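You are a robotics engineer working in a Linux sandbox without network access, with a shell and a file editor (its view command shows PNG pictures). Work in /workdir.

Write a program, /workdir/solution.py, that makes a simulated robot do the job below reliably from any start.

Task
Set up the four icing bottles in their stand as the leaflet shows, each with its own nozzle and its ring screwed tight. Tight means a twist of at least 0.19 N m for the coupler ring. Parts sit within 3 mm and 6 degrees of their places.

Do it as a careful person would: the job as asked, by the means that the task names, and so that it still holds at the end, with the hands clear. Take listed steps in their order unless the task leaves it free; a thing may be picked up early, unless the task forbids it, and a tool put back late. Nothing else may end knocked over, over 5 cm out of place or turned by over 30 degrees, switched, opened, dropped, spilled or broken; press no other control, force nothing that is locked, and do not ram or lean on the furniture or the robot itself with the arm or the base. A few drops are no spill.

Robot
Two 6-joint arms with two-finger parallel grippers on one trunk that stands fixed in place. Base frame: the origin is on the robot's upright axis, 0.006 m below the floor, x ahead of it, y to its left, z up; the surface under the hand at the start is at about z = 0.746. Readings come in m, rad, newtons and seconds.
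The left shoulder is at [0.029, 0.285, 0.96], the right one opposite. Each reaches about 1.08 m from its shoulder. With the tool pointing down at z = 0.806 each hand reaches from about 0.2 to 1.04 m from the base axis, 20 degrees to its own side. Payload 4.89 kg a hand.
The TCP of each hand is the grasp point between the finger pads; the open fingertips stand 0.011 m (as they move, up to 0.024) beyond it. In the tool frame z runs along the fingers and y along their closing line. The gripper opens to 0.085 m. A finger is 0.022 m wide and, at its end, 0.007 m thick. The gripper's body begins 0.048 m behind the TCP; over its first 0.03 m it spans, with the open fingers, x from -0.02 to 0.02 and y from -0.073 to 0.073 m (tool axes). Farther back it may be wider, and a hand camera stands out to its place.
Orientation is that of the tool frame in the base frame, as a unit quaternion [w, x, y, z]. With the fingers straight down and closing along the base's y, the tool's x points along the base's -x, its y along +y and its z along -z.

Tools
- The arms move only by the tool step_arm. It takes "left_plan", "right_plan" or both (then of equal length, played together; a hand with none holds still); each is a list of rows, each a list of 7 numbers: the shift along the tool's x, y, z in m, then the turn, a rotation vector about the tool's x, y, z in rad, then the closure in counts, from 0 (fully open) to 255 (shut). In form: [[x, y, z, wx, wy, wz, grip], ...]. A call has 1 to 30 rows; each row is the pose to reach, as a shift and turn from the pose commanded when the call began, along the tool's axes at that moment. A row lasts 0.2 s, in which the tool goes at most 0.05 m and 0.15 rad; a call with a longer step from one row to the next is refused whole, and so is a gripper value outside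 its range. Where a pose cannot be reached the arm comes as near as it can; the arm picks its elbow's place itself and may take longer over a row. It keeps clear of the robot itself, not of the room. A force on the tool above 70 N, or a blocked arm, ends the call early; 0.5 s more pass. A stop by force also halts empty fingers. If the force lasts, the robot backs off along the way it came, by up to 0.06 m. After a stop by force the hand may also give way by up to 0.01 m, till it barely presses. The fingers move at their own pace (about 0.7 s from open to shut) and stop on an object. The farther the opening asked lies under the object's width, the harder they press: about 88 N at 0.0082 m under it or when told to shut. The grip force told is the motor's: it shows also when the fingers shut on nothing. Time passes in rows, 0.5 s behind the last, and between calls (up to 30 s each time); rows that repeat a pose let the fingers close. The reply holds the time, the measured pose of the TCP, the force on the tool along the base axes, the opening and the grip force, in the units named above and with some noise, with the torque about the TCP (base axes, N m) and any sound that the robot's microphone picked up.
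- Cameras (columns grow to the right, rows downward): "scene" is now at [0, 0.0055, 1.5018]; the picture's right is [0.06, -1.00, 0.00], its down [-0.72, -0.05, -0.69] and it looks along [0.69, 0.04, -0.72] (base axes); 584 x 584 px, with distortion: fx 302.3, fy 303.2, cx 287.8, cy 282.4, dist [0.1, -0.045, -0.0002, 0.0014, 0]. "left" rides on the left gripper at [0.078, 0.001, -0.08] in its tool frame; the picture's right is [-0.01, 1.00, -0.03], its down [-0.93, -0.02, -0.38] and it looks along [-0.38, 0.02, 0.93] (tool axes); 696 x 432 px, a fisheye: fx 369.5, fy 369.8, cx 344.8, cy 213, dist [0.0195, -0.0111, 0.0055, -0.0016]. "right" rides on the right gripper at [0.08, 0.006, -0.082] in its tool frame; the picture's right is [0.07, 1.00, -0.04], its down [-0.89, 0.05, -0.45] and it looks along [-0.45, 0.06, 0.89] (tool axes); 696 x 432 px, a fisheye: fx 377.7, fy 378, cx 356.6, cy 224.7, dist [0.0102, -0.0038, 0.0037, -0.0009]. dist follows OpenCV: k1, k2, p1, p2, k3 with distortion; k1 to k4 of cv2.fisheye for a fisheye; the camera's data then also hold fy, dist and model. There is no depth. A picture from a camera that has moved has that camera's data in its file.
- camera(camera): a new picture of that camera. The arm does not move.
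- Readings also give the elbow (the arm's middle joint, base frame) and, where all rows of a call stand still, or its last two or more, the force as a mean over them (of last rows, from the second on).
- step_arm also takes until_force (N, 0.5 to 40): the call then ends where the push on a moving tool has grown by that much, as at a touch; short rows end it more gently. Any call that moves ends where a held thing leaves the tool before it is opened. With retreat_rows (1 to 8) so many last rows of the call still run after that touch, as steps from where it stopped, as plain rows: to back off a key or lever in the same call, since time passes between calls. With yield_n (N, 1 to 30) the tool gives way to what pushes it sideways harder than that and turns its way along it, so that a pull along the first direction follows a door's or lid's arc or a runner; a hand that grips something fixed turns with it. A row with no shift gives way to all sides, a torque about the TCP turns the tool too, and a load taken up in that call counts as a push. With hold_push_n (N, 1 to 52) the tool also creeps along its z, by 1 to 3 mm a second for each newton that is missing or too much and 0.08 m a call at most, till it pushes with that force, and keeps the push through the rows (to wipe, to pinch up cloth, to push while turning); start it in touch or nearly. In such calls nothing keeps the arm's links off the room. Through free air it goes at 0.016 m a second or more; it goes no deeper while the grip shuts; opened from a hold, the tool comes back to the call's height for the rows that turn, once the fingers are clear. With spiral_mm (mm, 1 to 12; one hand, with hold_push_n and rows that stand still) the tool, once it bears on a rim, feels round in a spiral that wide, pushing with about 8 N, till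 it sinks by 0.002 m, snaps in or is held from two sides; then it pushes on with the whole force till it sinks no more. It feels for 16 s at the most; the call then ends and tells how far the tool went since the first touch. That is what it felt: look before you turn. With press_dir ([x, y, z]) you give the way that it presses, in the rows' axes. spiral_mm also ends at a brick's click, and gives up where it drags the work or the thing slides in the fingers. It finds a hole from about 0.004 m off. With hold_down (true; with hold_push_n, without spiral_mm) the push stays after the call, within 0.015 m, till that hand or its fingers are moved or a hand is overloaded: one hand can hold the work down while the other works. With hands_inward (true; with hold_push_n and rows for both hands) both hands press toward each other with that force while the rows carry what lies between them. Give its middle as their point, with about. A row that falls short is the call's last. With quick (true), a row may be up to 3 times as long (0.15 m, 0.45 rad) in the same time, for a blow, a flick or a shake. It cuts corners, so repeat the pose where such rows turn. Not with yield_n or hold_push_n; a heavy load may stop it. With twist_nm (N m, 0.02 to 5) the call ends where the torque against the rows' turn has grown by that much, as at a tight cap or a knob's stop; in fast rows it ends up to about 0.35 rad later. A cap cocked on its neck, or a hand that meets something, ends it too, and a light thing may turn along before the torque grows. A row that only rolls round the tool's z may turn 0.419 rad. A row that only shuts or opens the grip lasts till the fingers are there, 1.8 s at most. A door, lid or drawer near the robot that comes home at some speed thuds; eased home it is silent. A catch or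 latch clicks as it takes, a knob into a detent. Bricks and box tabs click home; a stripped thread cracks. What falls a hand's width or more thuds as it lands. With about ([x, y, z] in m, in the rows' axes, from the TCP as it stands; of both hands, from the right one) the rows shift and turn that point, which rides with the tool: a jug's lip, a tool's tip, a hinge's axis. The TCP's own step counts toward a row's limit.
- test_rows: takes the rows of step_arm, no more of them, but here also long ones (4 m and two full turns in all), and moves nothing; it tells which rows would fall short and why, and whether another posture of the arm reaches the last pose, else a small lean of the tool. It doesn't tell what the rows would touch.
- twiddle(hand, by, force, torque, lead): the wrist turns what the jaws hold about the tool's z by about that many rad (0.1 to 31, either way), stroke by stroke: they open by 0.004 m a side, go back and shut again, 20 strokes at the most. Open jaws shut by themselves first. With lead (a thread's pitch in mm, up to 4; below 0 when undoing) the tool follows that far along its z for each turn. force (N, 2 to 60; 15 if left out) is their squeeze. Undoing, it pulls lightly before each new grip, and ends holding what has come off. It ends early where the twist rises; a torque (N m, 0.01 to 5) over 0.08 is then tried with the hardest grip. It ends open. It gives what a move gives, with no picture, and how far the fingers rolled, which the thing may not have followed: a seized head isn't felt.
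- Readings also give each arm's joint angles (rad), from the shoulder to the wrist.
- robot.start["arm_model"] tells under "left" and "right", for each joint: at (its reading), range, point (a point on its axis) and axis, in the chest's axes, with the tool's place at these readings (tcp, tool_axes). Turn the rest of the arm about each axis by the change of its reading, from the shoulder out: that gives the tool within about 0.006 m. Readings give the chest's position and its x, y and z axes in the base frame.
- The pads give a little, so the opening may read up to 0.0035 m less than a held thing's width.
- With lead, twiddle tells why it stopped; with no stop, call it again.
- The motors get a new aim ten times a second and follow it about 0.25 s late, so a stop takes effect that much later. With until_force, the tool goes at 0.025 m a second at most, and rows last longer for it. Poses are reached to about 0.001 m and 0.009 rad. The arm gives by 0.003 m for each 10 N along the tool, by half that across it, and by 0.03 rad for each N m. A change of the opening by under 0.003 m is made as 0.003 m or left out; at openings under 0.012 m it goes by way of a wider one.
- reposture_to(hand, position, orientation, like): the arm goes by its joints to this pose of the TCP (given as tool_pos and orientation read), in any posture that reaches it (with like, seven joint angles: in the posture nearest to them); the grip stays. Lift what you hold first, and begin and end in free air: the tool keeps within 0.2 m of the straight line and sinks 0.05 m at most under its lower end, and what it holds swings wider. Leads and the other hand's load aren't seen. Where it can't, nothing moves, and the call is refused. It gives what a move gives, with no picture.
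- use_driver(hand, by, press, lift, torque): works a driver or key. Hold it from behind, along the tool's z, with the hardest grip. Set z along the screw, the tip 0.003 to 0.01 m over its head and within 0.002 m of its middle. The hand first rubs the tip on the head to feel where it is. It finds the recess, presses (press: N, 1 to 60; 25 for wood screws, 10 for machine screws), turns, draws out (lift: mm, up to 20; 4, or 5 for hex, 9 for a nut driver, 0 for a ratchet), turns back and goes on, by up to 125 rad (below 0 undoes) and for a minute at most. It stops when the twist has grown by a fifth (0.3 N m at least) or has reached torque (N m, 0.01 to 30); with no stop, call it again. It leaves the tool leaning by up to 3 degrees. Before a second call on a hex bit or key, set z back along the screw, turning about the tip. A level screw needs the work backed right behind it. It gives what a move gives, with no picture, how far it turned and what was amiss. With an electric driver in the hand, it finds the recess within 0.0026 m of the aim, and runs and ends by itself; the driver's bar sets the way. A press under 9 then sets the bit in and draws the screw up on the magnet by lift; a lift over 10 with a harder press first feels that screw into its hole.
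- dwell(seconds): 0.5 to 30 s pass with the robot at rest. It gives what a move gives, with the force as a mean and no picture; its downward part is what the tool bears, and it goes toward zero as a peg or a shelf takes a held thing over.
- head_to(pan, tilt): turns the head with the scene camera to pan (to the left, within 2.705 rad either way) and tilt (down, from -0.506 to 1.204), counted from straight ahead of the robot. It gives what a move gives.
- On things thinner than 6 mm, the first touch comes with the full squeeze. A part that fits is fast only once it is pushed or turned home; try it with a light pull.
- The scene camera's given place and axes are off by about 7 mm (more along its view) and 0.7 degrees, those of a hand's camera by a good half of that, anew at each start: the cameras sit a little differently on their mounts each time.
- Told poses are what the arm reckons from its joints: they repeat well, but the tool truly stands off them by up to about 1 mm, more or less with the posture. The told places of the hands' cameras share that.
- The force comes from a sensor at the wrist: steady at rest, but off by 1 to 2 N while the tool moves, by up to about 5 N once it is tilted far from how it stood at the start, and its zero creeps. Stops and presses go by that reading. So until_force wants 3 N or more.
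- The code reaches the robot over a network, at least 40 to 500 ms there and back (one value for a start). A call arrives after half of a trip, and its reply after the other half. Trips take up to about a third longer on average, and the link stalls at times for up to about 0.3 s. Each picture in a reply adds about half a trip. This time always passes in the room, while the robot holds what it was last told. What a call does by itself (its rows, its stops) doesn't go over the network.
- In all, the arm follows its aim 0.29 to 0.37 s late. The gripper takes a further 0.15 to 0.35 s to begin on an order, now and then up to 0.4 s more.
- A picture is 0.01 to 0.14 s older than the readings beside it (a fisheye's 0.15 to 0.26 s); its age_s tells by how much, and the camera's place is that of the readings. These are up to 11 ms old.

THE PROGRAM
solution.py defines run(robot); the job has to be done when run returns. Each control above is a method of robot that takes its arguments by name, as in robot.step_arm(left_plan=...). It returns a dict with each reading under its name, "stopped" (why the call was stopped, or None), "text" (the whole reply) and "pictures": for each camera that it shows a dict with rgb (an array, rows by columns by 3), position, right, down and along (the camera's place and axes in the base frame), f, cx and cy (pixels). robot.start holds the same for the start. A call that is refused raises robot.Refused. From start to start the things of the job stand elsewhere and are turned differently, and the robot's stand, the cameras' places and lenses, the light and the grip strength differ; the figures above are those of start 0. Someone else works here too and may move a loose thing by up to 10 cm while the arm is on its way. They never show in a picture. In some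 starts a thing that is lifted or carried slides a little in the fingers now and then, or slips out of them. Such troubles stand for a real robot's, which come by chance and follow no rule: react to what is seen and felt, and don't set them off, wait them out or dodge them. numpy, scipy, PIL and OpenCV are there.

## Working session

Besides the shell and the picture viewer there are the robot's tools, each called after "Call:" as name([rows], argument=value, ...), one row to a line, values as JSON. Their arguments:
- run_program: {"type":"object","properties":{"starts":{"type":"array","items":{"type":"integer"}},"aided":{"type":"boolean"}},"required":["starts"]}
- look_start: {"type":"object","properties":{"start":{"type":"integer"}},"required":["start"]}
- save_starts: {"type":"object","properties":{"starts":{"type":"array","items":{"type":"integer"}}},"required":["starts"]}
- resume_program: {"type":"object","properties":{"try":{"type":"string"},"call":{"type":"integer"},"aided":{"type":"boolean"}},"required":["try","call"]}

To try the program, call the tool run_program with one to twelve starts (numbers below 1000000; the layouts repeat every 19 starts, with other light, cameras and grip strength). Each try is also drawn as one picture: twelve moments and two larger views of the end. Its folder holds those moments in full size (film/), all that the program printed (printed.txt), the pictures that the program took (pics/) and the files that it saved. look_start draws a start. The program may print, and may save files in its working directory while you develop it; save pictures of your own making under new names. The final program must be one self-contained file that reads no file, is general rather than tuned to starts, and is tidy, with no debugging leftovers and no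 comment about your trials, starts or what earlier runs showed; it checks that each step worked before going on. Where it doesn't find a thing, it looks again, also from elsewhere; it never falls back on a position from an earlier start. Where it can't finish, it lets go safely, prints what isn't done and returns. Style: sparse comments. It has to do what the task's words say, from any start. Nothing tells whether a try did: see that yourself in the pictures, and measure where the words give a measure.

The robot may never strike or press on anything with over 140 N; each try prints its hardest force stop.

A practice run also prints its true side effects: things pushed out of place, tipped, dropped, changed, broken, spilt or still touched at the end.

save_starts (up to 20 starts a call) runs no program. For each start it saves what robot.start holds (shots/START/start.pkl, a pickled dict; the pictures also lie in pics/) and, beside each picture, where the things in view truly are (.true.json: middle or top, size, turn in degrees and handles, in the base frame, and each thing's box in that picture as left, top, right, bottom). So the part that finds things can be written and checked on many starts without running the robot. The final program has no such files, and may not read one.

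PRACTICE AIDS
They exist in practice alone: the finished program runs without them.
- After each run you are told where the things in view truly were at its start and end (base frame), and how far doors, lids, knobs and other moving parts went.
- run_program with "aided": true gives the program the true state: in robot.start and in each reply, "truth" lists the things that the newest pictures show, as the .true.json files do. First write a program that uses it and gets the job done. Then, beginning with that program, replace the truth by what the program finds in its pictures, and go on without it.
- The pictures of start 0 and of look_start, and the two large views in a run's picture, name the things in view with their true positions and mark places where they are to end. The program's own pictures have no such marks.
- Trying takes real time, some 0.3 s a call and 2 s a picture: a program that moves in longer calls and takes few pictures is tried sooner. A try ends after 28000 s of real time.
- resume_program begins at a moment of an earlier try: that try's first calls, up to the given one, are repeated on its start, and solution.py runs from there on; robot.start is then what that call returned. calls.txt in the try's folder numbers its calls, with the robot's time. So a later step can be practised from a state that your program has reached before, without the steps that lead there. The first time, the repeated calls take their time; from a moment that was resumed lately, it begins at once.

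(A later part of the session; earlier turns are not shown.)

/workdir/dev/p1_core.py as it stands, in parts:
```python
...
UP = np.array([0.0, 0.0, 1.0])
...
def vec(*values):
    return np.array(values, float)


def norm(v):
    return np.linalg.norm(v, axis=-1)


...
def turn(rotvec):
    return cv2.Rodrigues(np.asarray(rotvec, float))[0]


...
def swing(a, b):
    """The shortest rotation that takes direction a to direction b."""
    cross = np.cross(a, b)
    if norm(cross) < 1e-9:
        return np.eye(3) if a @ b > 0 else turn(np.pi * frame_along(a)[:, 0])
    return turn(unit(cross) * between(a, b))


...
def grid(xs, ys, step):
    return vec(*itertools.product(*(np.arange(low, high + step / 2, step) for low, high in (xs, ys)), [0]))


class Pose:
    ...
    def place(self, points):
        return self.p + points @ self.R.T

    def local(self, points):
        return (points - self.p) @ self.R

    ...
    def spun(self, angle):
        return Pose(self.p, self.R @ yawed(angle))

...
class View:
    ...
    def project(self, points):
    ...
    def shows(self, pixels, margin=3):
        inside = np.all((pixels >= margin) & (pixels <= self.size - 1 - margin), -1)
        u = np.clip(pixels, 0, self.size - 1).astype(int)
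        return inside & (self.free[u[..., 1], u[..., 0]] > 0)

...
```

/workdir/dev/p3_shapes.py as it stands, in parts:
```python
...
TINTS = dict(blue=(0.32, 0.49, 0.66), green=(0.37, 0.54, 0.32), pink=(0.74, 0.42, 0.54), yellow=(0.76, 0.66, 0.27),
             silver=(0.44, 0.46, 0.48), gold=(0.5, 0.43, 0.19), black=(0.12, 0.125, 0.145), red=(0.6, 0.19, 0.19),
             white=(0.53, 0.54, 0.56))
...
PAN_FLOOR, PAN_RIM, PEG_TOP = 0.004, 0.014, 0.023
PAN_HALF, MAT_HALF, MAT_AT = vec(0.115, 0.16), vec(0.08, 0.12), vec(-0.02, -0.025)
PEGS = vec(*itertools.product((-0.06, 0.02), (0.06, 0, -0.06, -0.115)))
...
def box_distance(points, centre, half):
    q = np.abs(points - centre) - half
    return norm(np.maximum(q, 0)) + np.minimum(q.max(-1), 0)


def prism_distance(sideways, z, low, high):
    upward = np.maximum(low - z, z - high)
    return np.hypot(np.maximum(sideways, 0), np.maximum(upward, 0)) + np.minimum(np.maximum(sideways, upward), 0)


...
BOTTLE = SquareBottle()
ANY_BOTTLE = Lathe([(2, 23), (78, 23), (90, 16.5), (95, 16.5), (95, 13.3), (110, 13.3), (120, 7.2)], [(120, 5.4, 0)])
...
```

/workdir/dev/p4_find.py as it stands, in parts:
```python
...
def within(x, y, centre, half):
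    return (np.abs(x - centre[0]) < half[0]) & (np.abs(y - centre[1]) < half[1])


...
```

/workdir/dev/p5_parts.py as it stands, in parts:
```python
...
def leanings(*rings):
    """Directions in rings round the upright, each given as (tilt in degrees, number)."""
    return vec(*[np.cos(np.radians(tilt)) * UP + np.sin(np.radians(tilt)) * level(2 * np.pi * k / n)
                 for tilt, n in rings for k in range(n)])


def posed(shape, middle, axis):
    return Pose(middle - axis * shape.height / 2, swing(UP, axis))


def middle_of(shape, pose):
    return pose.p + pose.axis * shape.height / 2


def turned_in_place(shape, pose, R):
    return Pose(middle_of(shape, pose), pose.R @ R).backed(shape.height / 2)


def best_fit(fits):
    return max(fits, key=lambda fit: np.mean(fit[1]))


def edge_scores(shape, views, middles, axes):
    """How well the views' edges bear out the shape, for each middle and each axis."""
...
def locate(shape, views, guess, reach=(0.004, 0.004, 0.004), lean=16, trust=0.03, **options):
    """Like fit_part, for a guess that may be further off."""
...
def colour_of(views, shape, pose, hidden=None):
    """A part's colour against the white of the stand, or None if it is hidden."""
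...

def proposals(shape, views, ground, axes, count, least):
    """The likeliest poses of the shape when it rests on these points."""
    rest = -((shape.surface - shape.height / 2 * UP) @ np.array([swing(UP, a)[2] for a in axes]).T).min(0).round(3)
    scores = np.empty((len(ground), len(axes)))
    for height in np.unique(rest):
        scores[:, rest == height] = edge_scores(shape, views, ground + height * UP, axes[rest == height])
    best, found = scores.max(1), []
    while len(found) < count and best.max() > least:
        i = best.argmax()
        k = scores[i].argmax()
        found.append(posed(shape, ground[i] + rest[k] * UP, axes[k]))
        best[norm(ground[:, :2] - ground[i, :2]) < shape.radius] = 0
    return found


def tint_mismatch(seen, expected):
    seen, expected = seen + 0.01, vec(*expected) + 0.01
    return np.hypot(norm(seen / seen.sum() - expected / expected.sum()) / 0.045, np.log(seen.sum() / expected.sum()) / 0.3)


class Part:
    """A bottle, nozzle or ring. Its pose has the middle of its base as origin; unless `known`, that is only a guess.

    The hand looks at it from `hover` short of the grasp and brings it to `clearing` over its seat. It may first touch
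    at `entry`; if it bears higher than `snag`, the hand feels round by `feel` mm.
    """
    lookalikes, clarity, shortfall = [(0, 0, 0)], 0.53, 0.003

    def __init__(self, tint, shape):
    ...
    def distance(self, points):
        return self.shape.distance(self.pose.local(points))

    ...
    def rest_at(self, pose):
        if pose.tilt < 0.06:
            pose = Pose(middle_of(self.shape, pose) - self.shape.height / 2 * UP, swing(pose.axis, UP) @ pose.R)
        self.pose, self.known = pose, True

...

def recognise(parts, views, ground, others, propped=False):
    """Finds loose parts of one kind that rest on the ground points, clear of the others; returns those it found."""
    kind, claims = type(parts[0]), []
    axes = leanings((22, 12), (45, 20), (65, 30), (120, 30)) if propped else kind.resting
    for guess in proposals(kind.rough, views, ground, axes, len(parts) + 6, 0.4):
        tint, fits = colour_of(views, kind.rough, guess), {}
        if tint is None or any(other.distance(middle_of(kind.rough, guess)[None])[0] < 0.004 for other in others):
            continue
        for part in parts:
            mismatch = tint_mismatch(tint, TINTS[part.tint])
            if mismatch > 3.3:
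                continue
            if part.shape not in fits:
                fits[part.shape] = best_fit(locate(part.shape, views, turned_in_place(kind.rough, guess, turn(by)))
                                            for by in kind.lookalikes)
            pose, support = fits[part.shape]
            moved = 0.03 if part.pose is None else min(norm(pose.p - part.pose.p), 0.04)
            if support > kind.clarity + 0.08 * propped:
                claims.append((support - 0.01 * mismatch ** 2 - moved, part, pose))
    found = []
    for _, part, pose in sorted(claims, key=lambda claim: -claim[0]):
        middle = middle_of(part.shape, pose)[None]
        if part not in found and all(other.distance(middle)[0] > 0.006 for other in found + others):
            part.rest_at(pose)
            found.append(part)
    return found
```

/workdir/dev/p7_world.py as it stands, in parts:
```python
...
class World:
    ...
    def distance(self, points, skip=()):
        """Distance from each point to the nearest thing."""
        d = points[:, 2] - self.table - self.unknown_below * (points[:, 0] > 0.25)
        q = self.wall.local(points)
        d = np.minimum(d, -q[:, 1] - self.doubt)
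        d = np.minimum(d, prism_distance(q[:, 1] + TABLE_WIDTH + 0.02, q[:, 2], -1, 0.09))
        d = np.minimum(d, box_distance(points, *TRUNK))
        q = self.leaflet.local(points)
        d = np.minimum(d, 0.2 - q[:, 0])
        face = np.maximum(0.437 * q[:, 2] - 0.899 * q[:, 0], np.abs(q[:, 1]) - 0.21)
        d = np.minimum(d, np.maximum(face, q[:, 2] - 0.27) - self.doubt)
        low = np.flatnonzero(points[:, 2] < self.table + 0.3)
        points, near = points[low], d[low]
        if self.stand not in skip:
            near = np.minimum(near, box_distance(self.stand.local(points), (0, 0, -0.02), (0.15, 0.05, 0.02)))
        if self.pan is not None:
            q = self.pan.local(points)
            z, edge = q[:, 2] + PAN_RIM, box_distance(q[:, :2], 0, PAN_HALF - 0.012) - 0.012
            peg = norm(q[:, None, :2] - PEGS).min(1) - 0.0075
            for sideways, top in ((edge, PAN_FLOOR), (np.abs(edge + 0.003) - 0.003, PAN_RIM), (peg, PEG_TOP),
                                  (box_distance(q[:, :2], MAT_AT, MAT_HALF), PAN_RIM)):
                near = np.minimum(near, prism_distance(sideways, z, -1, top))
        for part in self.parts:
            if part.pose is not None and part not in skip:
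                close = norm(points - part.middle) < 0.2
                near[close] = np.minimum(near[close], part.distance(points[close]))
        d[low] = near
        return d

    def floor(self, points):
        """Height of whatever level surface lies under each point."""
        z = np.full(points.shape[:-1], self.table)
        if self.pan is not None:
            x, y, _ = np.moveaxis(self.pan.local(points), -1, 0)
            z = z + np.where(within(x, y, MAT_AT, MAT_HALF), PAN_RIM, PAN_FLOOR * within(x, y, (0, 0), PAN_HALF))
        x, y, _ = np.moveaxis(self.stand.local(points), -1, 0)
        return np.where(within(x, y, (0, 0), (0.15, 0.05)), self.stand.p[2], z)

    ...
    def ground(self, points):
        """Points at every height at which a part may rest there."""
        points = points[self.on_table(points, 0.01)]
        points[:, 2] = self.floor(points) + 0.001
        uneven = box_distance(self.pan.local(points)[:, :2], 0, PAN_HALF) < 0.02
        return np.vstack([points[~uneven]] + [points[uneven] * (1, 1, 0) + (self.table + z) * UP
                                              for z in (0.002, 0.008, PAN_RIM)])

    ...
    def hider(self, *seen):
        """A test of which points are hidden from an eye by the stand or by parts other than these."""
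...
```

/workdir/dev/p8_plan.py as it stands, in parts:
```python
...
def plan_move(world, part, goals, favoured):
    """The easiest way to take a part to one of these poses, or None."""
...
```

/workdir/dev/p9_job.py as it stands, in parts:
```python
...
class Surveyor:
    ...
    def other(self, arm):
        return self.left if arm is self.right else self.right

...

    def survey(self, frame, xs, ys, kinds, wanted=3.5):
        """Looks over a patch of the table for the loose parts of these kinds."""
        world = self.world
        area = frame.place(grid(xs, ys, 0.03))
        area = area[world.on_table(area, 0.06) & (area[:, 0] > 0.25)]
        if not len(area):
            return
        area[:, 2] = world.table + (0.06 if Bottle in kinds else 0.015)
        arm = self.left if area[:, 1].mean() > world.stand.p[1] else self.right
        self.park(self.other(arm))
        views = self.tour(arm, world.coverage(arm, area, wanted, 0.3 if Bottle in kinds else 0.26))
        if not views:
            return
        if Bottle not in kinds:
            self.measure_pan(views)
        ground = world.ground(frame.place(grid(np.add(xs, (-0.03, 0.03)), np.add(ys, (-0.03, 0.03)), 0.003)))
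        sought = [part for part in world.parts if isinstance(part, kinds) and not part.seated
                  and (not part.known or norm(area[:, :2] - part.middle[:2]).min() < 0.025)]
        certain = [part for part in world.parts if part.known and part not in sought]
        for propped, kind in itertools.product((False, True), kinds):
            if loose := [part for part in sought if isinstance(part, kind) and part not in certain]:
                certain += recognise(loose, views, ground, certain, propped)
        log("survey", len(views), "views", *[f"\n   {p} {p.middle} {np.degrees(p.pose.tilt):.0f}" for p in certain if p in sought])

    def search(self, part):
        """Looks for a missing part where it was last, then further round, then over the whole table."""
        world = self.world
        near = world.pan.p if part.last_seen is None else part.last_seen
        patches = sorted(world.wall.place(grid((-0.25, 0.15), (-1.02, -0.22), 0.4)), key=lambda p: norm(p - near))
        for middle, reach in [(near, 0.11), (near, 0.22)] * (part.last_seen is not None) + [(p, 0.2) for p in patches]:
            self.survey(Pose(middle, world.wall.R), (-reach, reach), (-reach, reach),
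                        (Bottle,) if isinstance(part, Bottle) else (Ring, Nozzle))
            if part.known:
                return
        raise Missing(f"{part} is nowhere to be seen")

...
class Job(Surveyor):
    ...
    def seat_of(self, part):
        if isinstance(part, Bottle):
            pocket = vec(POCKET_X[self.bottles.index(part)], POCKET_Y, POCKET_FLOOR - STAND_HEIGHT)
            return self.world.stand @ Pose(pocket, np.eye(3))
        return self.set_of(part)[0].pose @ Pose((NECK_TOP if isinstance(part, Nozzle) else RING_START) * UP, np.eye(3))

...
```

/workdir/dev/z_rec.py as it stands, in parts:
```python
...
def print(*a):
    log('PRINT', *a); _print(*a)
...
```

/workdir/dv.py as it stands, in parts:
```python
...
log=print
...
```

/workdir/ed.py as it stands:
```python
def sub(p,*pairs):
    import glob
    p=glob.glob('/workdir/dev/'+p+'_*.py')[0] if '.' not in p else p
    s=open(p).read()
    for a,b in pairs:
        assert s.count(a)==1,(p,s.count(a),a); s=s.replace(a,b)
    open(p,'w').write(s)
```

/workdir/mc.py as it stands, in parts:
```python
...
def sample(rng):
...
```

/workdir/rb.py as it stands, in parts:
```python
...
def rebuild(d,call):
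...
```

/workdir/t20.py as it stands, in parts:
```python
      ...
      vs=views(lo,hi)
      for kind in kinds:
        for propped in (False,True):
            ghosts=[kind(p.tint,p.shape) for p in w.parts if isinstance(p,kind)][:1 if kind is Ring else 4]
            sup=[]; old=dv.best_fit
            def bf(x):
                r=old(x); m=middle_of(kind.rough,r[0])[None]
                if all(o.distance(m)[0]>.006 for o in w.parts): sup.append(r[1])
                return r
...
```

View /workdir/v/a.png

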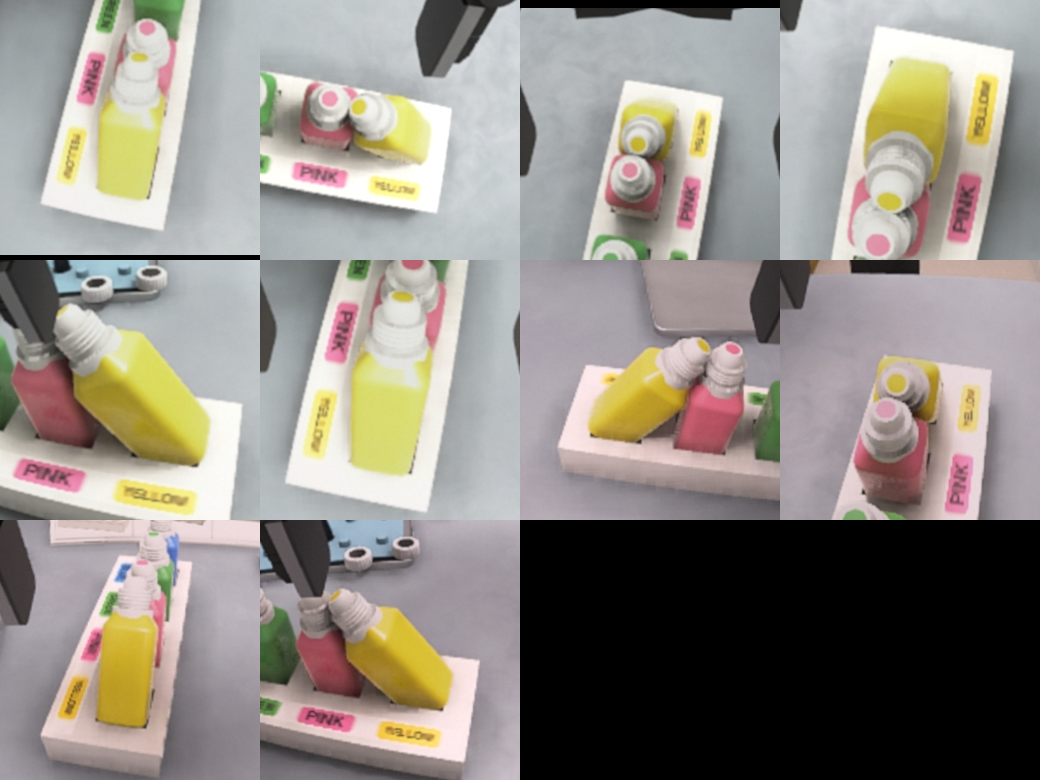

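```bash
cd /workdir && python3 - <<'E'
from ed import sub
import re
s=open('dev/p5_parts.py').read()
a=s.index('def proposals('); b=s.index('class Part:')
s=s[:a]+'''def tint_mismatch(seen, expected):
    seen, expected = seen + 0.01, vec(*expected) + 0.01
    hue = norm(seen / seen.sum(-1, keepdims=True) - expected / expected.sum())
    return np.hypot(hue / 0.045, np.log(seen.sum(-1) / expected.sum()) / 0.3)


'''+s[b:]
a=s.index('def recognise(')
s=s[:a]+'''def resting_guesses(kind, views, ground, count):
    """The likeliest poses for parts of this kind that rest on these points."""
    shape, axes = kind.rough, kind.resting
    rest = -((shape.surface - shape.height / 2 * UP) @ np.array([swing(UP, a)[2] for a in axes]).T).min(0).round(3)
    scores = np.empty((len(ground), len(axes)))
    for height in np.unique(rest):
        scores[:, rest == height] = edge_scores(shape, views, ground + height * UP, axes[rest == height])
    best, found = scores.max(1), []
    while len(found) < count and best.max() > 0.4:
        i = best.argmax()
        k = scores[i].argmax()
        found.append(posed(shape, ground[i] + rest[k] * UP, axes[k]))
        best[norm(ground[:, :2] - ground[i, :2]) < shape.radius] = 0
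    return found


def propped_guesses(part, views, space):
    """The likeliest poses for a part that may lie any way round, with its middle at one of these points."""
    shape, step = part.rough, 9 if isinstance(part, Bottle) else 18
    axes = leanings(*[(tilt, max(1, round(360 / step * np.sin(np.radians(tilt))))) for tilt in range(0, 181, step)])
    votes = np.zeros(len(space))
    for view in views:
        pixels = view.project(space)
        votes += view.shows(pixels) / (9 + tint_mismatch(view.sample(pixels) / view.white, TINTS[part.tint]) ** 2)
    middles = space[np.argsort(-votes)[:8_000_000 // len(axes)]]
    scores, found = edge_scores(shape, views, middles, axes), []
    while len(found) < 16 and scores.max(initial=0) > 0.3:
        i, k = np.unravel_index(scores.argmax(), scores.shape)
        found.append(posed(shape, middles[i], axes[k]))
        near = norm(middles - middles[i]) < 0.6 * shape.radius
        scores[near] *= 0.93 * (axes @ axes[k] < 0.85)
    return found


def recognise(parts, views, guesses, others, hidden=None):
    """Finds loose parts of one kind near the guesses and clear of the others; returns those it found."""
    kind, claims = type(parts[0]), []
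    for guess in guesses:
        tint, fits = colour_of(views, kind.rough, guess, hidden), {}
        if tint is None or any(other.distance(middle_of(kind.rough, guess)[None])[0] < 0.004 for other in others):
            continue
        for part in parts:
            mismatch = tint_mismatch(tint, TINTS[part.tint])
            if mismatch > 3.3:
                continue
            if part.shape not in fits:
                starts = [turned_in_place(kind.rough, guess, turn(by)) for by in kind.lookalikes]
                fits[part.shape] = best_fit(locate(part.shape, views, start, hidden=hidden) for start in starts)
            pose, support = fits[part.shape]
            moved = 0.03 if part.pose is None else min(norm(pose.p - part.pose.p), 0.04)
            if support > kind.clarity + 0.05 * (hidden is not None):
                claims.append((support - 0.01 * mismatch ** 2 - moved, part, pose))
    found = []
    for _, part, pose in sorted(claims, key=lambda claim: -claim[0]):
        middle = middle_of(part.shape, pose)[None]
        if part not in found and all(other.distance(middle)[0] > 0.006 for other in found + others):
            part.rest_at(pose)
            found.append(part)
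    return found
'''
open('dev/p5_parts.py','w').write(s)
s=open('dev/p7_world.py').read()
a=s.index('        low = np.flatnonzero(points[:, 2]'); b=s.index('    def floor(')
s=s[:a]+'''        low = points[:, 2] < self.table + 0.3
        d[low] = np.minimum(d[low], self.clearance(points[low], skip))
        return d

    def clearance(self, points, skip=()):
        """Distance from each point to the nearest of the stand, the nozzle pan and the parts."""
        d = box_distance(self.stand.local(points), (0, 0, -0.02), (0.15, 0.05, 0.02))
        q = self.pan.local(points)
        z, edge = q[:, 2] + PAN_RIM, box_distance(q[:, :2], 0, PAN_HALF - 0.012) - 0.012
        peg = norm(q[:, None, :2] - PEGS).min(1) - 0.0075
        for sideways, top in ((edge, PAN_FLOOR), (np.abs(edge + 0.003) - 0.003, PAN_RIM), (peg, PEG_TOP),
                              (box_distance(q[:, :2], MAT_AT, MAT_HALF), PAN_RIM)):
            d = np.minimum(d, prism_distance(sideways, z, -1, top))
        for part in self.parts:
            if part.pose is not None and part not in skip:
                close = norm(points - part.middle) < 0.2
                d[close] = np.minimum(d[close], part.distance(points[close]))
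        return d

    def nooks(self, part, patch):
        """Points over a patch where the middle of the part may be if it leans or lies on something."""
        found = []
        for height in np.arange(0.006, 0.17, 0.003):
            layer = patch * (1, 1, 0) + (self.table + height) * UP
            gap = self.clearance(layer, (part,))
            found.append(layer[(gap > 0.4 * part.shape.radius) & (gap < np.hypot(part.shape.height / 2, part.shape.radius))])
        return np.vstack(found)

'''+s[b:]
open('dev/p7_world.py','w').write(s)
sub('p7',("""        z = np.full(points.shape[:-1], self.table)
        if self.pan is not None:
            x, y, _ = np.moveaxis(self.pan.local(points), -1, 0)
            z = z + np.where(within(x, y, MAT_AT, MAT_HALF), PAN_RIM, PAN_FLOOR * within(x, y, (0, 0), PAN_HALF))
        x, y, _ = np.moveaxis(self.stand.local(points), -1, 0)
""","""        x, y, _ = self.pan.local(points).T
        z = self.table + np.where(within(x, y, MAT_AT, MAT_HALF), PAN_RIM, PAN_FLOOR * within(x, y, (0, 0), PAN_HALF))
        x, y, _ = self.stand.local(points).T
"""))
sub('p9',
("""    def survey(self, frame, xs, ys, kinds, wanted=3.5):
        \"\"\"Looks over a patch of the table for the loose parts of these kinds.\"\"\"
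""","""    def survey(self, frame, xs, ys, kinds, wanted=3.5, missing=None):
        \"\"\"Looks over a patch of the table for the loose parts of these kinds, and with more care for a missing one.\"\"\"
"""),
("""        ground = world.ground(frame.place(grid(np.add(xs, (-0.03, 0.03)), np.add(ys, (-0.03, 0.03)), 0.003)))
""","""        patch = frame.place(grid(np.add(xs, (-0.03, 0.03)), np.add(ys, (-0.03, 0.03)), 0.003))
"""),
("""        for propped, kind in itertools.product((False, True), kinds):
            if loose := [part for part in sought if isinstance(part, kind) and part not in certain]:
                certain += recognise(loose, views, ground, certain, propped)
""","""        for kind in kinds:
            if loose := [part for part in sought if isinstance(part, kind)]:
                certain += recognise(loose, views, resting_guesses(kind, views, world.ground(patch), len(loose) + 6), certain)
        if missing and not missing.known:
            recognise([missing], views, propped_guesses(missing, views, world.nooks(missing, patch)), certain, world.hider())
            log("propped", missing.known and missing.middle, missing.known and np.degrees(missing.pose.tilt))
"""),
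("else (Ring, Nozzle))\n            if part.known","else (Ring, Nozzle), missing=part)\n            if part.known"))
E
cat > t21.py <<'E'
from rb import *
import time,dv
R,f,j,w,views=rebuild('runs/021_start132',131)
part=j.bottles[3]
for rng in ((132,141),(142,160)):
    part.pose=None; part.known=False
    vs=views(*rng); t0=time.time()
    sp=w.nooks(part,vec(.59,.08,0)+grid((-.14,.14),(-.14,.14),.003)); print(len(vs),len(sp),time.time()-t0)
    G=propped_guesses(part,vs,sp); print(time.time()-t0)
    for g in G[:6]: print(middle_of(BOTTLE,g),np.degrees(g.tilt).round(),tint_mismatch(colour_of(vs,ANY_BOTTLE,g,w.hider()),TINTS['yellow']).round(1))
    old=dv.best_fit
    def bf(x):
        r=old(x); print('%.2f'%r[1],end=' '); return r
    dv.best_fit=bf
    print(recognise([part],vs,G,[p for p in w.parts if p.known],w.hider()) and (part.middle,np.degrees(part.pose.tilt)),time.time()-t0); dv.best_fit=old
p=plan_move(w,part,[j.seat_of(part).spun(a) for a in np.radians([0,90,180,270])],j.left); print(p)
E
python3 t21.py
```

```text
Still running in the background as job /tmp/bash_jobs.1000/293da2eaf16d (pid 7250).
```

```bash
cd /tmp/bash_jobs.1000/293da2eaf16d; cat stdout stderr; ps aux | grep t21 | head; free -m; uptime
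```

```text
agent     7275  0.0  0.0   4320  2612 ?        S    12:53   0:00 grep t21
               total        used        free      shared  buff/cache   available
Mem:            3984         605        3327          13         290        3379
Swap:              0           0           0
 12:53:13 up  5:47,  0 users,  load average: 1.00, 0.89, 0.94
```

```bash
cd /workdir; kill -INT 7254; sleep 3; cat /tmp/bash_jobs.1000/293da2eaf16d/std*; kill -- -$(cat /tmp/bash_jobs.1000/293da2eaf16d/pid)
```

```text
Traceback (most recent call last):
  File "/workdir/t21.py", line 15, in <module>
    print(recognise([part],vs,G,[p for p in w.parts if p.known],w.hider()) and (part.middle,np.degrees(part.pose.tilt)),time.time()-t0); dv.best_fit=old
          ~~~~~~~~~^^^^^^^^^^^^^^^^^^^^^^^^^^^^^^^^^^^^^^^^^^^^^^^^^^^^^^^
  File "<string>", line 246, in recognise
  File "/workdir/t21.py", line 13, in bf
    r=old(x); print('%.2f'%r[1],end=' '); return r
  File "<string>", line 24, in best_fit
  File "<string>", line 246, in <genexpr>
  File "<string>", line 78, in locate
  File "<string>", line 67, in fit_part
  File "<string>", line 50, in fit_edges
  File "<string>", line 62, in outlines
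  File "<string>", line 153, in outline
  File "<string>", line 51, in hides
KeyboardInterrupt
4 183765 0.8502085208892822
12.320148229598999
[0.612  0.081  0.8093] 36.0 1.2
[0.6    0.078  0.7883] 144.0 1.3
[0.627  0.072  0.8033] 18.0 1.2
[0.621  0.084  0.7823] 27.0 1.2
[0.63   0.078  0.8183] 18.0 1.0
[0.603  0.075  0.8183] 54.0 1.2
0.78 0.77 0.65 0.39 0.43 0.59 0.35 0.49 0.38 0.50 0.31 0.40 0.45 0.33 (array([0.6142, 0.0768, 0.8114]), np.float64(33.62582825395244)) 337.10621881484985
8 183765 0.8538649082183838
20.594969511032104
[0.612  0.078  0.8123] 36.0 0.8
[0.612  0.063  0.8123] 36.0 1.8
[0.597  0.078  0.7883] 144.0 0.7
[0.609  0.087  0.7973] 36.0 0.8
[0.624  0.078  0.7853] 81.0 0.6
[0.606  0.108  0.7853] 36.0 0.8
0.77 0.64 0.68 0.39 0.43 0.31 bash: kill: (-7250) - No such process
```

```bash
cd /workdir && ls && ls dev && wc -l dev/*.py && cat build.sh && cat t21.py && ps aux | grep python | head
```

```text
__pycache__
build.sh
dev
dv.py
ed.py
fake.py
j6.py
lo.py
ly.py
mc.py
mc2.py
mc3.py
mv.py
mv2.py
pics
rb.py
rp.py
rp2.py
runs
sh.py
shots
sl.py
solution.py
st.py
start0
survey.py
t1.py
t10.py
t11.py
t12.py
t13.py
t14.py
t15.py
t16.py
t17.py
t18.py
t19.py
t2.py
t20.py
t21.py
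t3.py
t4.py
t5.py
t6.py
t7.py
t8.py
t9.py
tr.py
v
base0.py
p1_core.py
p2_fit.py
p3_shapes.py
p4_find.py
p5_parts.py
p6_arm.py
p7_world.py
p8_plan.py
p9_job.py
z_rec.py
   27 dev/base0.py
  207 dev/p1_core.py
   73 dev/p2_fit.py
  180 dev/p3_shapes.py
  101 dev/p4_find.py
  257 dev/p5_parts.py
  211 dev/p6_arm.py
  211 dev/p7_world.py
  148 dev/p8_plan.py
  554 dev/p9_job.py
   62 dev/z_rec.py
 2031 total
#!/bin/sh
cd /workdir
if [ "$1" = final ]; then cat dev/p[0-9]*_*.py | grep -vE '^\s*log(_text)?\(' > solution.py
else cat dev/p[0-9]*_*.py dev/z_rec.py $2 > solution.py; fi
python3 -m py_compile solution.py && wc -l solution.py
from rb import *
import time,dv
R,f,j,w,views=rebuild('runs/021_start132',131)
part=j.bottles[3]
for rng in ((132,141),(142,160)):
    part.pose=None; part.known=False
    vs=views(*rng); t0=time.time()
    sp=w.nooks(part,vec(.59,.08,0)+grid((-.14,.14),(-.14,.14),.003)); print(len(vs),len(sp),time.time()-t0)
    G=propped_guesses(part,vs,sp); print(time.time()-t0)
    for g in G[:6]: print(middle_of(BOTTLE,g),np.degrees(g.tilt).round(),tint_mismatch(colour_of(vs,ANY_BOTTLE,g,w.hider()),TINTS['yellow']).round(1))
    old=dv.best_fit
    def bf(x):
        r=old(x); print('%.2f'%r[1],end=' '); return r
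    dv.best_fit=bf
    print(recognise([part],vs,G,[p for p in w.parts if p.known],w.hider()) and (part.middle,np.degrees(part.pose.tilt)),time.time()-t0); dv.best_fit=old
p=plan_move(w,part,[j.seat_of(part).spun(a) for a in np.radians([0,90,180,270])],j.left); print(p)
agent     7322  0.0  0.0   4320  2652 ?        S    12:53   0:00 grep python
```

```bash
cd /workdir && cat dev/p1_core.py dev/p2_fit.py
```

```text
"""Sets up four icing bottles: bottles into the stand, nozzles on, rings screwed tight."""
import itertools
from collections import Counter, namedtuple
from contextlib import suppress
from functools import cached_property

import cv2
import numpy as np
from scipy.optimize import linear_sum_assignment
from scipy.spatial.transform import Rotation

UP = np.array([0.0, 0.0, 1.0])
DOWN = np.diag([-1.0, 1.0, -1.0])


def vec(*values):
    return np.array(values, float)


def norm(v):
    return np.linalg.norm(v, axis=-1)


def unit(v):
    return v / np.maximum(norm(v), 1e-12)[..., None]


def turn(rotvec):
    return cv2.Rodrigues(np.asarray(rotvec, float))[0]


def rotvec(R):
    return Rotation.from_matrix(R).as_rotvec()


def yawed(angle):
    return turn(UP * angle)


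def heading(v):
    return np.arctan2(v[1], v[0])


def level(angle):
    return vec(np.cos(angle), np.sin(angle), 0)


def wrap(angle, period=2 * np.pi):
    return (angle + period / 2) % period - period / 2


def between(a, b):
    return np.arctan2(norm(np.cross(a, b)), a @ b)


def swing(a, b):
    """The shortest rotation that takes direction a to direction b."""
    cross = np.cross(a, b)
    if norm(cross) < 1e-9:
        return np.eye(3) if a @ b > 0 else turn(np.pi * frame_along(a)[:, 0])
    return turn(unit(cross) * between(a, b))


def frame_along(axis):
    x = unit(np.cross(np.eye(3)[np.argmin(np.abs(axis))], axis))
    return np.stack([x, np.cross(axis, x), axis], 1)


def grid(xs, ys, step):
    return vec(*itertools.product(*(np.arange(low, high + step / 2, step) for low, high in (xs, ys)), [0]))


class Pose:
    def __init__(self, p, R):
        self.p, self.R = np.array(p, float), np.array(R, float)

    def __matmul__(self, other):
        return Pose(self.p + self.R @ other.p, self.R @ other.R)

    def inverse(self):
        return Pose(-self.R.T @ self.p, self.R.T)

    def place(self, points):
        return self.p + points @ self.R.T

    def local(self, points):
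        return (points - self.p) @ self.R

    def shifted(self, by):
        return Pose(self.p + by, self.R)

    def spun(self, angle):
        return Pose(self.p, self.R @ yawed(angle))

    def backed(self, distance):
        return self.shifted(-distance * self.axis)

    @property
    def axis(self):
        return self.R[:, 2]

    @property
    def yaw(self):
        return heading(self.R[:, 0])

    @property
    def tilt(self):
        return between(self.axis, UP)


class View:
    """A picture and its camera. `mount` is the camera's shared correction: shift and turn in its own axes."""

    def __init__(self, picture, mount, white=200.0):
        self.rgb = np.ascontiguousarray(picture["rgb"])
        self.image = cv2.GaussianBlur(self.rgb.astype(np.float32), (0, 0), 0.8)
        self.size = vec(self.rgb.shape[1], self.rgb.shape[0])
        self.told_eye = np.array(picture["position"], float)
        u, _, vt = np.linalg.svd(np.stack([picture[k] for k in ("right", "down", "along")], 1))
        self.told_axes = u @ vt
        self.f = vec(picture["f"], picture.get("fy", picture["f"]))
        self.c = vec(picture["cx"], picture["cy"])
        self.dist = np.array(picture.get("dist", np.zeros(5)), float)
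        self.fisheye = picture.get("model") == "fisheye"
        self.mount, self.white = mount, white
        self.free = np.ones(self.rgb.shape[:2], np.uint8)

    def block(self, points, margin):
        hull = cv2.convexHull(np.round(self.project(points)).astype(np.int32))
        cv2.fillConvexPoly(self.free, hull, 0)
        cv2.polylines(self.free, [hull], True, 0, 2 * margin + 1)

    def block_balls(self, balls):
        rays = self.rays(np.stack(np.meshgrid(*map(np.arange, self.size)), -1))
        for toward, radius in zip(balls[:, :3] - self.eye, balls[:, 3]):
            self.free[rays @ toward > np.sqrt(max(toward @ toward - radius ** 2, 0))] = 0

    @property
    def eye(self):
        return self.told_eye + self.told_axes @ self.mount[:3]

    @property
    def axes(self):
        return self.told_axes @ turn(self.mount[3:])

    def project(self, points):
        q = (points - self.eye) @ self.axes
        x, y, z = q[..., 0], q[..., 1], q[..., 2]
        k = self.dist
        if self.fisheye:
            r = np.maximum(np.hypot(x, y), 1e-9)
            t = np.minimum(np.arctan2(r, z), 1.5)
            t2 = t * t
            scale = t * (1 + t2 * (k[0] + t2 * (k[1] + t2 * (k[2] + t2 * k[3])))) / r
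            x, y = x * scale, y * scale
        else:
            x, y = x / np.maximum(z, 1e-3), y / np.maximum(z, 1e-3)
            r2 = np.minimum(x * x + y * y, 2.5)
            scale = 1 + r2 * (k[0] + r2 * (k[1] + r2 * k[4]))
            x, y = (x * scale + 2 * k[2] * x * y + k[3] * (r2 + 2 * x * x),
                    y * scale + k[2] * (r2 + 2 * y * y) + 2 * k[3] * x * y)
        return np.stack([x, y], -1) * self.f + self.c

    def rays(self, pixels):
        m = (np.asarray(pixels, float) - self.c) / self.f
        k = self.dist
        r = np.maximum(norm(m), 1e-9)
        t = r.copy()
        for _ in range(8):
            t2 = t * t
            if self.fisheye:
                t = r / (1 + t2 * (k[0] + t2 * (k[1] + t2 * (k[2] + t2 * k[3]))))
            else:
                t2 = np.minimum(t2, 2.5)
                t = r / (1 + t2 * (k[0] + t2 * (k[1] + t2 * k[4])))
        if not self.fisheye:
            t = np.arctan(t)
        return np.concatenate([m * (np.sin(t) / r)[..., None], np.cos(t)[..., None]], -1) @ self.axes.T

    def on_plane(self, pixels, z):
        d = self.rays(pixels)
        return self.eye + d * ((z - self.eye[2]) / np.minimum(d[..., 2], -1e-3))[..., None]

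    def shows(self, pixels, margin=3):
        inside = np.all((pixels >= margin) & (pixels <= self.size - 1 - margin), -1)
        u = np.clip(pixels, 0, self.size - 1).astype(int)
        return inside & (self.free[u[..., 1], u[..., 0]] > 0)

    def sample(self, pixels, image=None):
        image = self.image if image is None else image
        flat = np.asarray(pixels, np.float32).reshape(-1, 2)
        padded = np.zeros((-(-max(len(flat), 1) // 1024) * 1024, 2), np.float32)
        padded[:len(flat)] = flat
        out = cv2.remap(image, padded.reshape(-1, 1024, 2), None, cv2.INTER_LINEAR, borderMode=cv2.BORDER_REPLICATE)
        return out.reshape(len(padded), -1)[:len(flat)].reshape(np.shape(pixels)[:-1] + image.shape[2:])

    @cached_property
    def edges(self):
        """For each of eight directions, how clearly an edge with that normal lies near each pixel."""
        smooth = cv2.GaussianBlur(np.log(self.image + 30), (0, 0), 0.8)
        g = cv2.Sobel(smooth, -1, 1, 0) + 1j * cv2.Sobel(smooth, -1, 0, 1)
        tensor = cv2.GaussianBlur((g * g).mean(-1).view(np.float32).reshape(*g.shape[:2], 2), (0, 0), 0.8)
        size, angle = np.sqrt(norm(tensor)) / 8, np.arctan2(tensor[..., 1], tensor[..., 0]) / 2
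        clear = np.clip((size - 0.004) / 0.014, 0, 1) * (size > 0.6 * cv2.dilate(size, np.ones((5, 5))))
        spread = cv2.getStructuringElement(cv2.MORPH_ELLIPSE, (5, 5))
        maps = [cv2.GaussianBlur(cv2.dilate(clear * np.cos(angle - k * np.pi / 8) ** 8, spread), (0, 0), 1) for k in range(8)]
        return np.where(self.free[..., None] > 0, np.stack(maps, -1), 0.3).astype(np.float32)


# Edge fitting. An outline is (points, tangents, sign, used): the thing lies to the left of the tangent as the
# camera sees it; sign is 1 where it is the brighter side, -1 where it is the darker one, 0 where either may be.

def outline_pixels(view, points, tangents):
    pixels = view.project(points)
    along = unit(view.project(points + 1e-4 * tangents) - pixels)
    return pixels, np.stack([along[..., 1], -along[..., 0]], -1)


def edge_strength(step, sign):
    return np.where(sign == 0, norm(step) / np.sqrt(3), sign * step.mean(-1))


def find_edges(view, pixels, normals, sign, reach):
    """Offset of the best edge along each normal, and its strength."""
    offsets = np.arange(-reach - 1.5, reach + 1.6, 0.5)
    line = pixels[:, None] + offsets[:, None] * normals[:, None]
    side = 1.2 * np.stack([-normals[:, 1], normals[:, 0]], -1)[:, None]
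    profile = (view.sample(line) + view.sample(line + side) + view.sample(line - side)) / 3
    strength = edge_strength(profile[:, 4:] - profile[:, :-4], sign[:, None])
    inner = strength[:, 1:-1]
    peak = (inner >= strength[:, :-2]) & (inner > strength[:, 2:]) & (inner > 0)
    merit = np.where(peak, np.sqrt(np.maximum(inner, 0)) * np.exp(-0.5 * (offsets[3:-3] / reach) ** 2), 0)
    best, i = merit.argmax(1), np.arange(len(pixels))
    a, b, c = (strength[i, best + k] for k in range(3))
    shift = np.clip(0.5 * (a - c) / np.minimum(a - 2 * b + c, -1e-6), -0.5, 0.5)
    return offsets[3:-3][best] + 0.5 * shift, np.where(merit[i, best] > 0, b, 0)


def fit_edges(outlines, start, sigma, reaches, faint=8.0, centre=None):
    """Adjusts parameters till outlines(x), a list of (view, outline), lies on edges; also gives each view's support."""
    x, sigma = np.array(start, float), np.asarray(sigma, float)
    centre = x.copy() if centre is None else centre
    for reach in reaches:
        seen, normals, offsets, weights = [], [], [], []
        for view, (points, tangents, sign, used) in outlines(x):
            pixels, normal = outline_pixels(view, points, tangents)
            offset, strength = find_edges(view, pixels, normal, sign, reach)
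            ok = used & view.shows(pixels)
            seen.append((pixels, ok, offset, strength))
            normals.append(normal)
            offsets.append(offset)
            weights.append(ok * np.clip(strength / faint - 0.25, 0, 1) ** 2)
        normals, offsets, weights = map(np.concatenate, (normals, offsets, weights))
        here = np.concatenate([s[0] for s in seen])
        J = np.empty((len(here), len(x)))
        for k, step in enumerate(np.diag(sigma * 1e-2)):
            moved = np.concatenate([view.project(o[0]) for view, o in outlines(x + step)])
            J[:, k] = ((moved - here) * normals).sum(1) * 100
        delta, width = np.zeros(len(x)), max(0.7, 0.4 * reach)
        for _ in range(6):
            w = weights / (1 + ((offsets - J @ delta) / width) ** 2) ** 2
            delta = np.linalg.solve((J.T * w) @ J + np.eye(len(x)), (J.T * w) @ offsets + (centre - x) / sigma)
        x = x + delta * sigma
    support = [(((np.abs(offset) < 1.2) & (strength > faint / 2) & ok).sum(), ok.sum()) for _, ok, offset, strength in seen]
    outlines(x)
    return x, np.array(support)


def polygon_outline(corners, spacing, inset):
    points, tangents = [], []
    for a, b in zip(corners, np.roll(corners, -1, 0)):
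        length = norm(b - a)
        s = np.linspace(inset, length - inset, int(length / spacing) + 1)
        points.append(a + s[:, None] * unit(b - a))
        tangents.append(np.tile(unit(b - a), (len(s), 1)))
    return np.vstack(points), np.vstack(tangents)


def rectangle(x, y, half_x, half_y):
    return vec(x, y, 0) + vec([-1, -1, 0], [1, -1, 0], [1, 1, 0], [-1, 1, 0]) * vec(half_x, half_y, 0)
```

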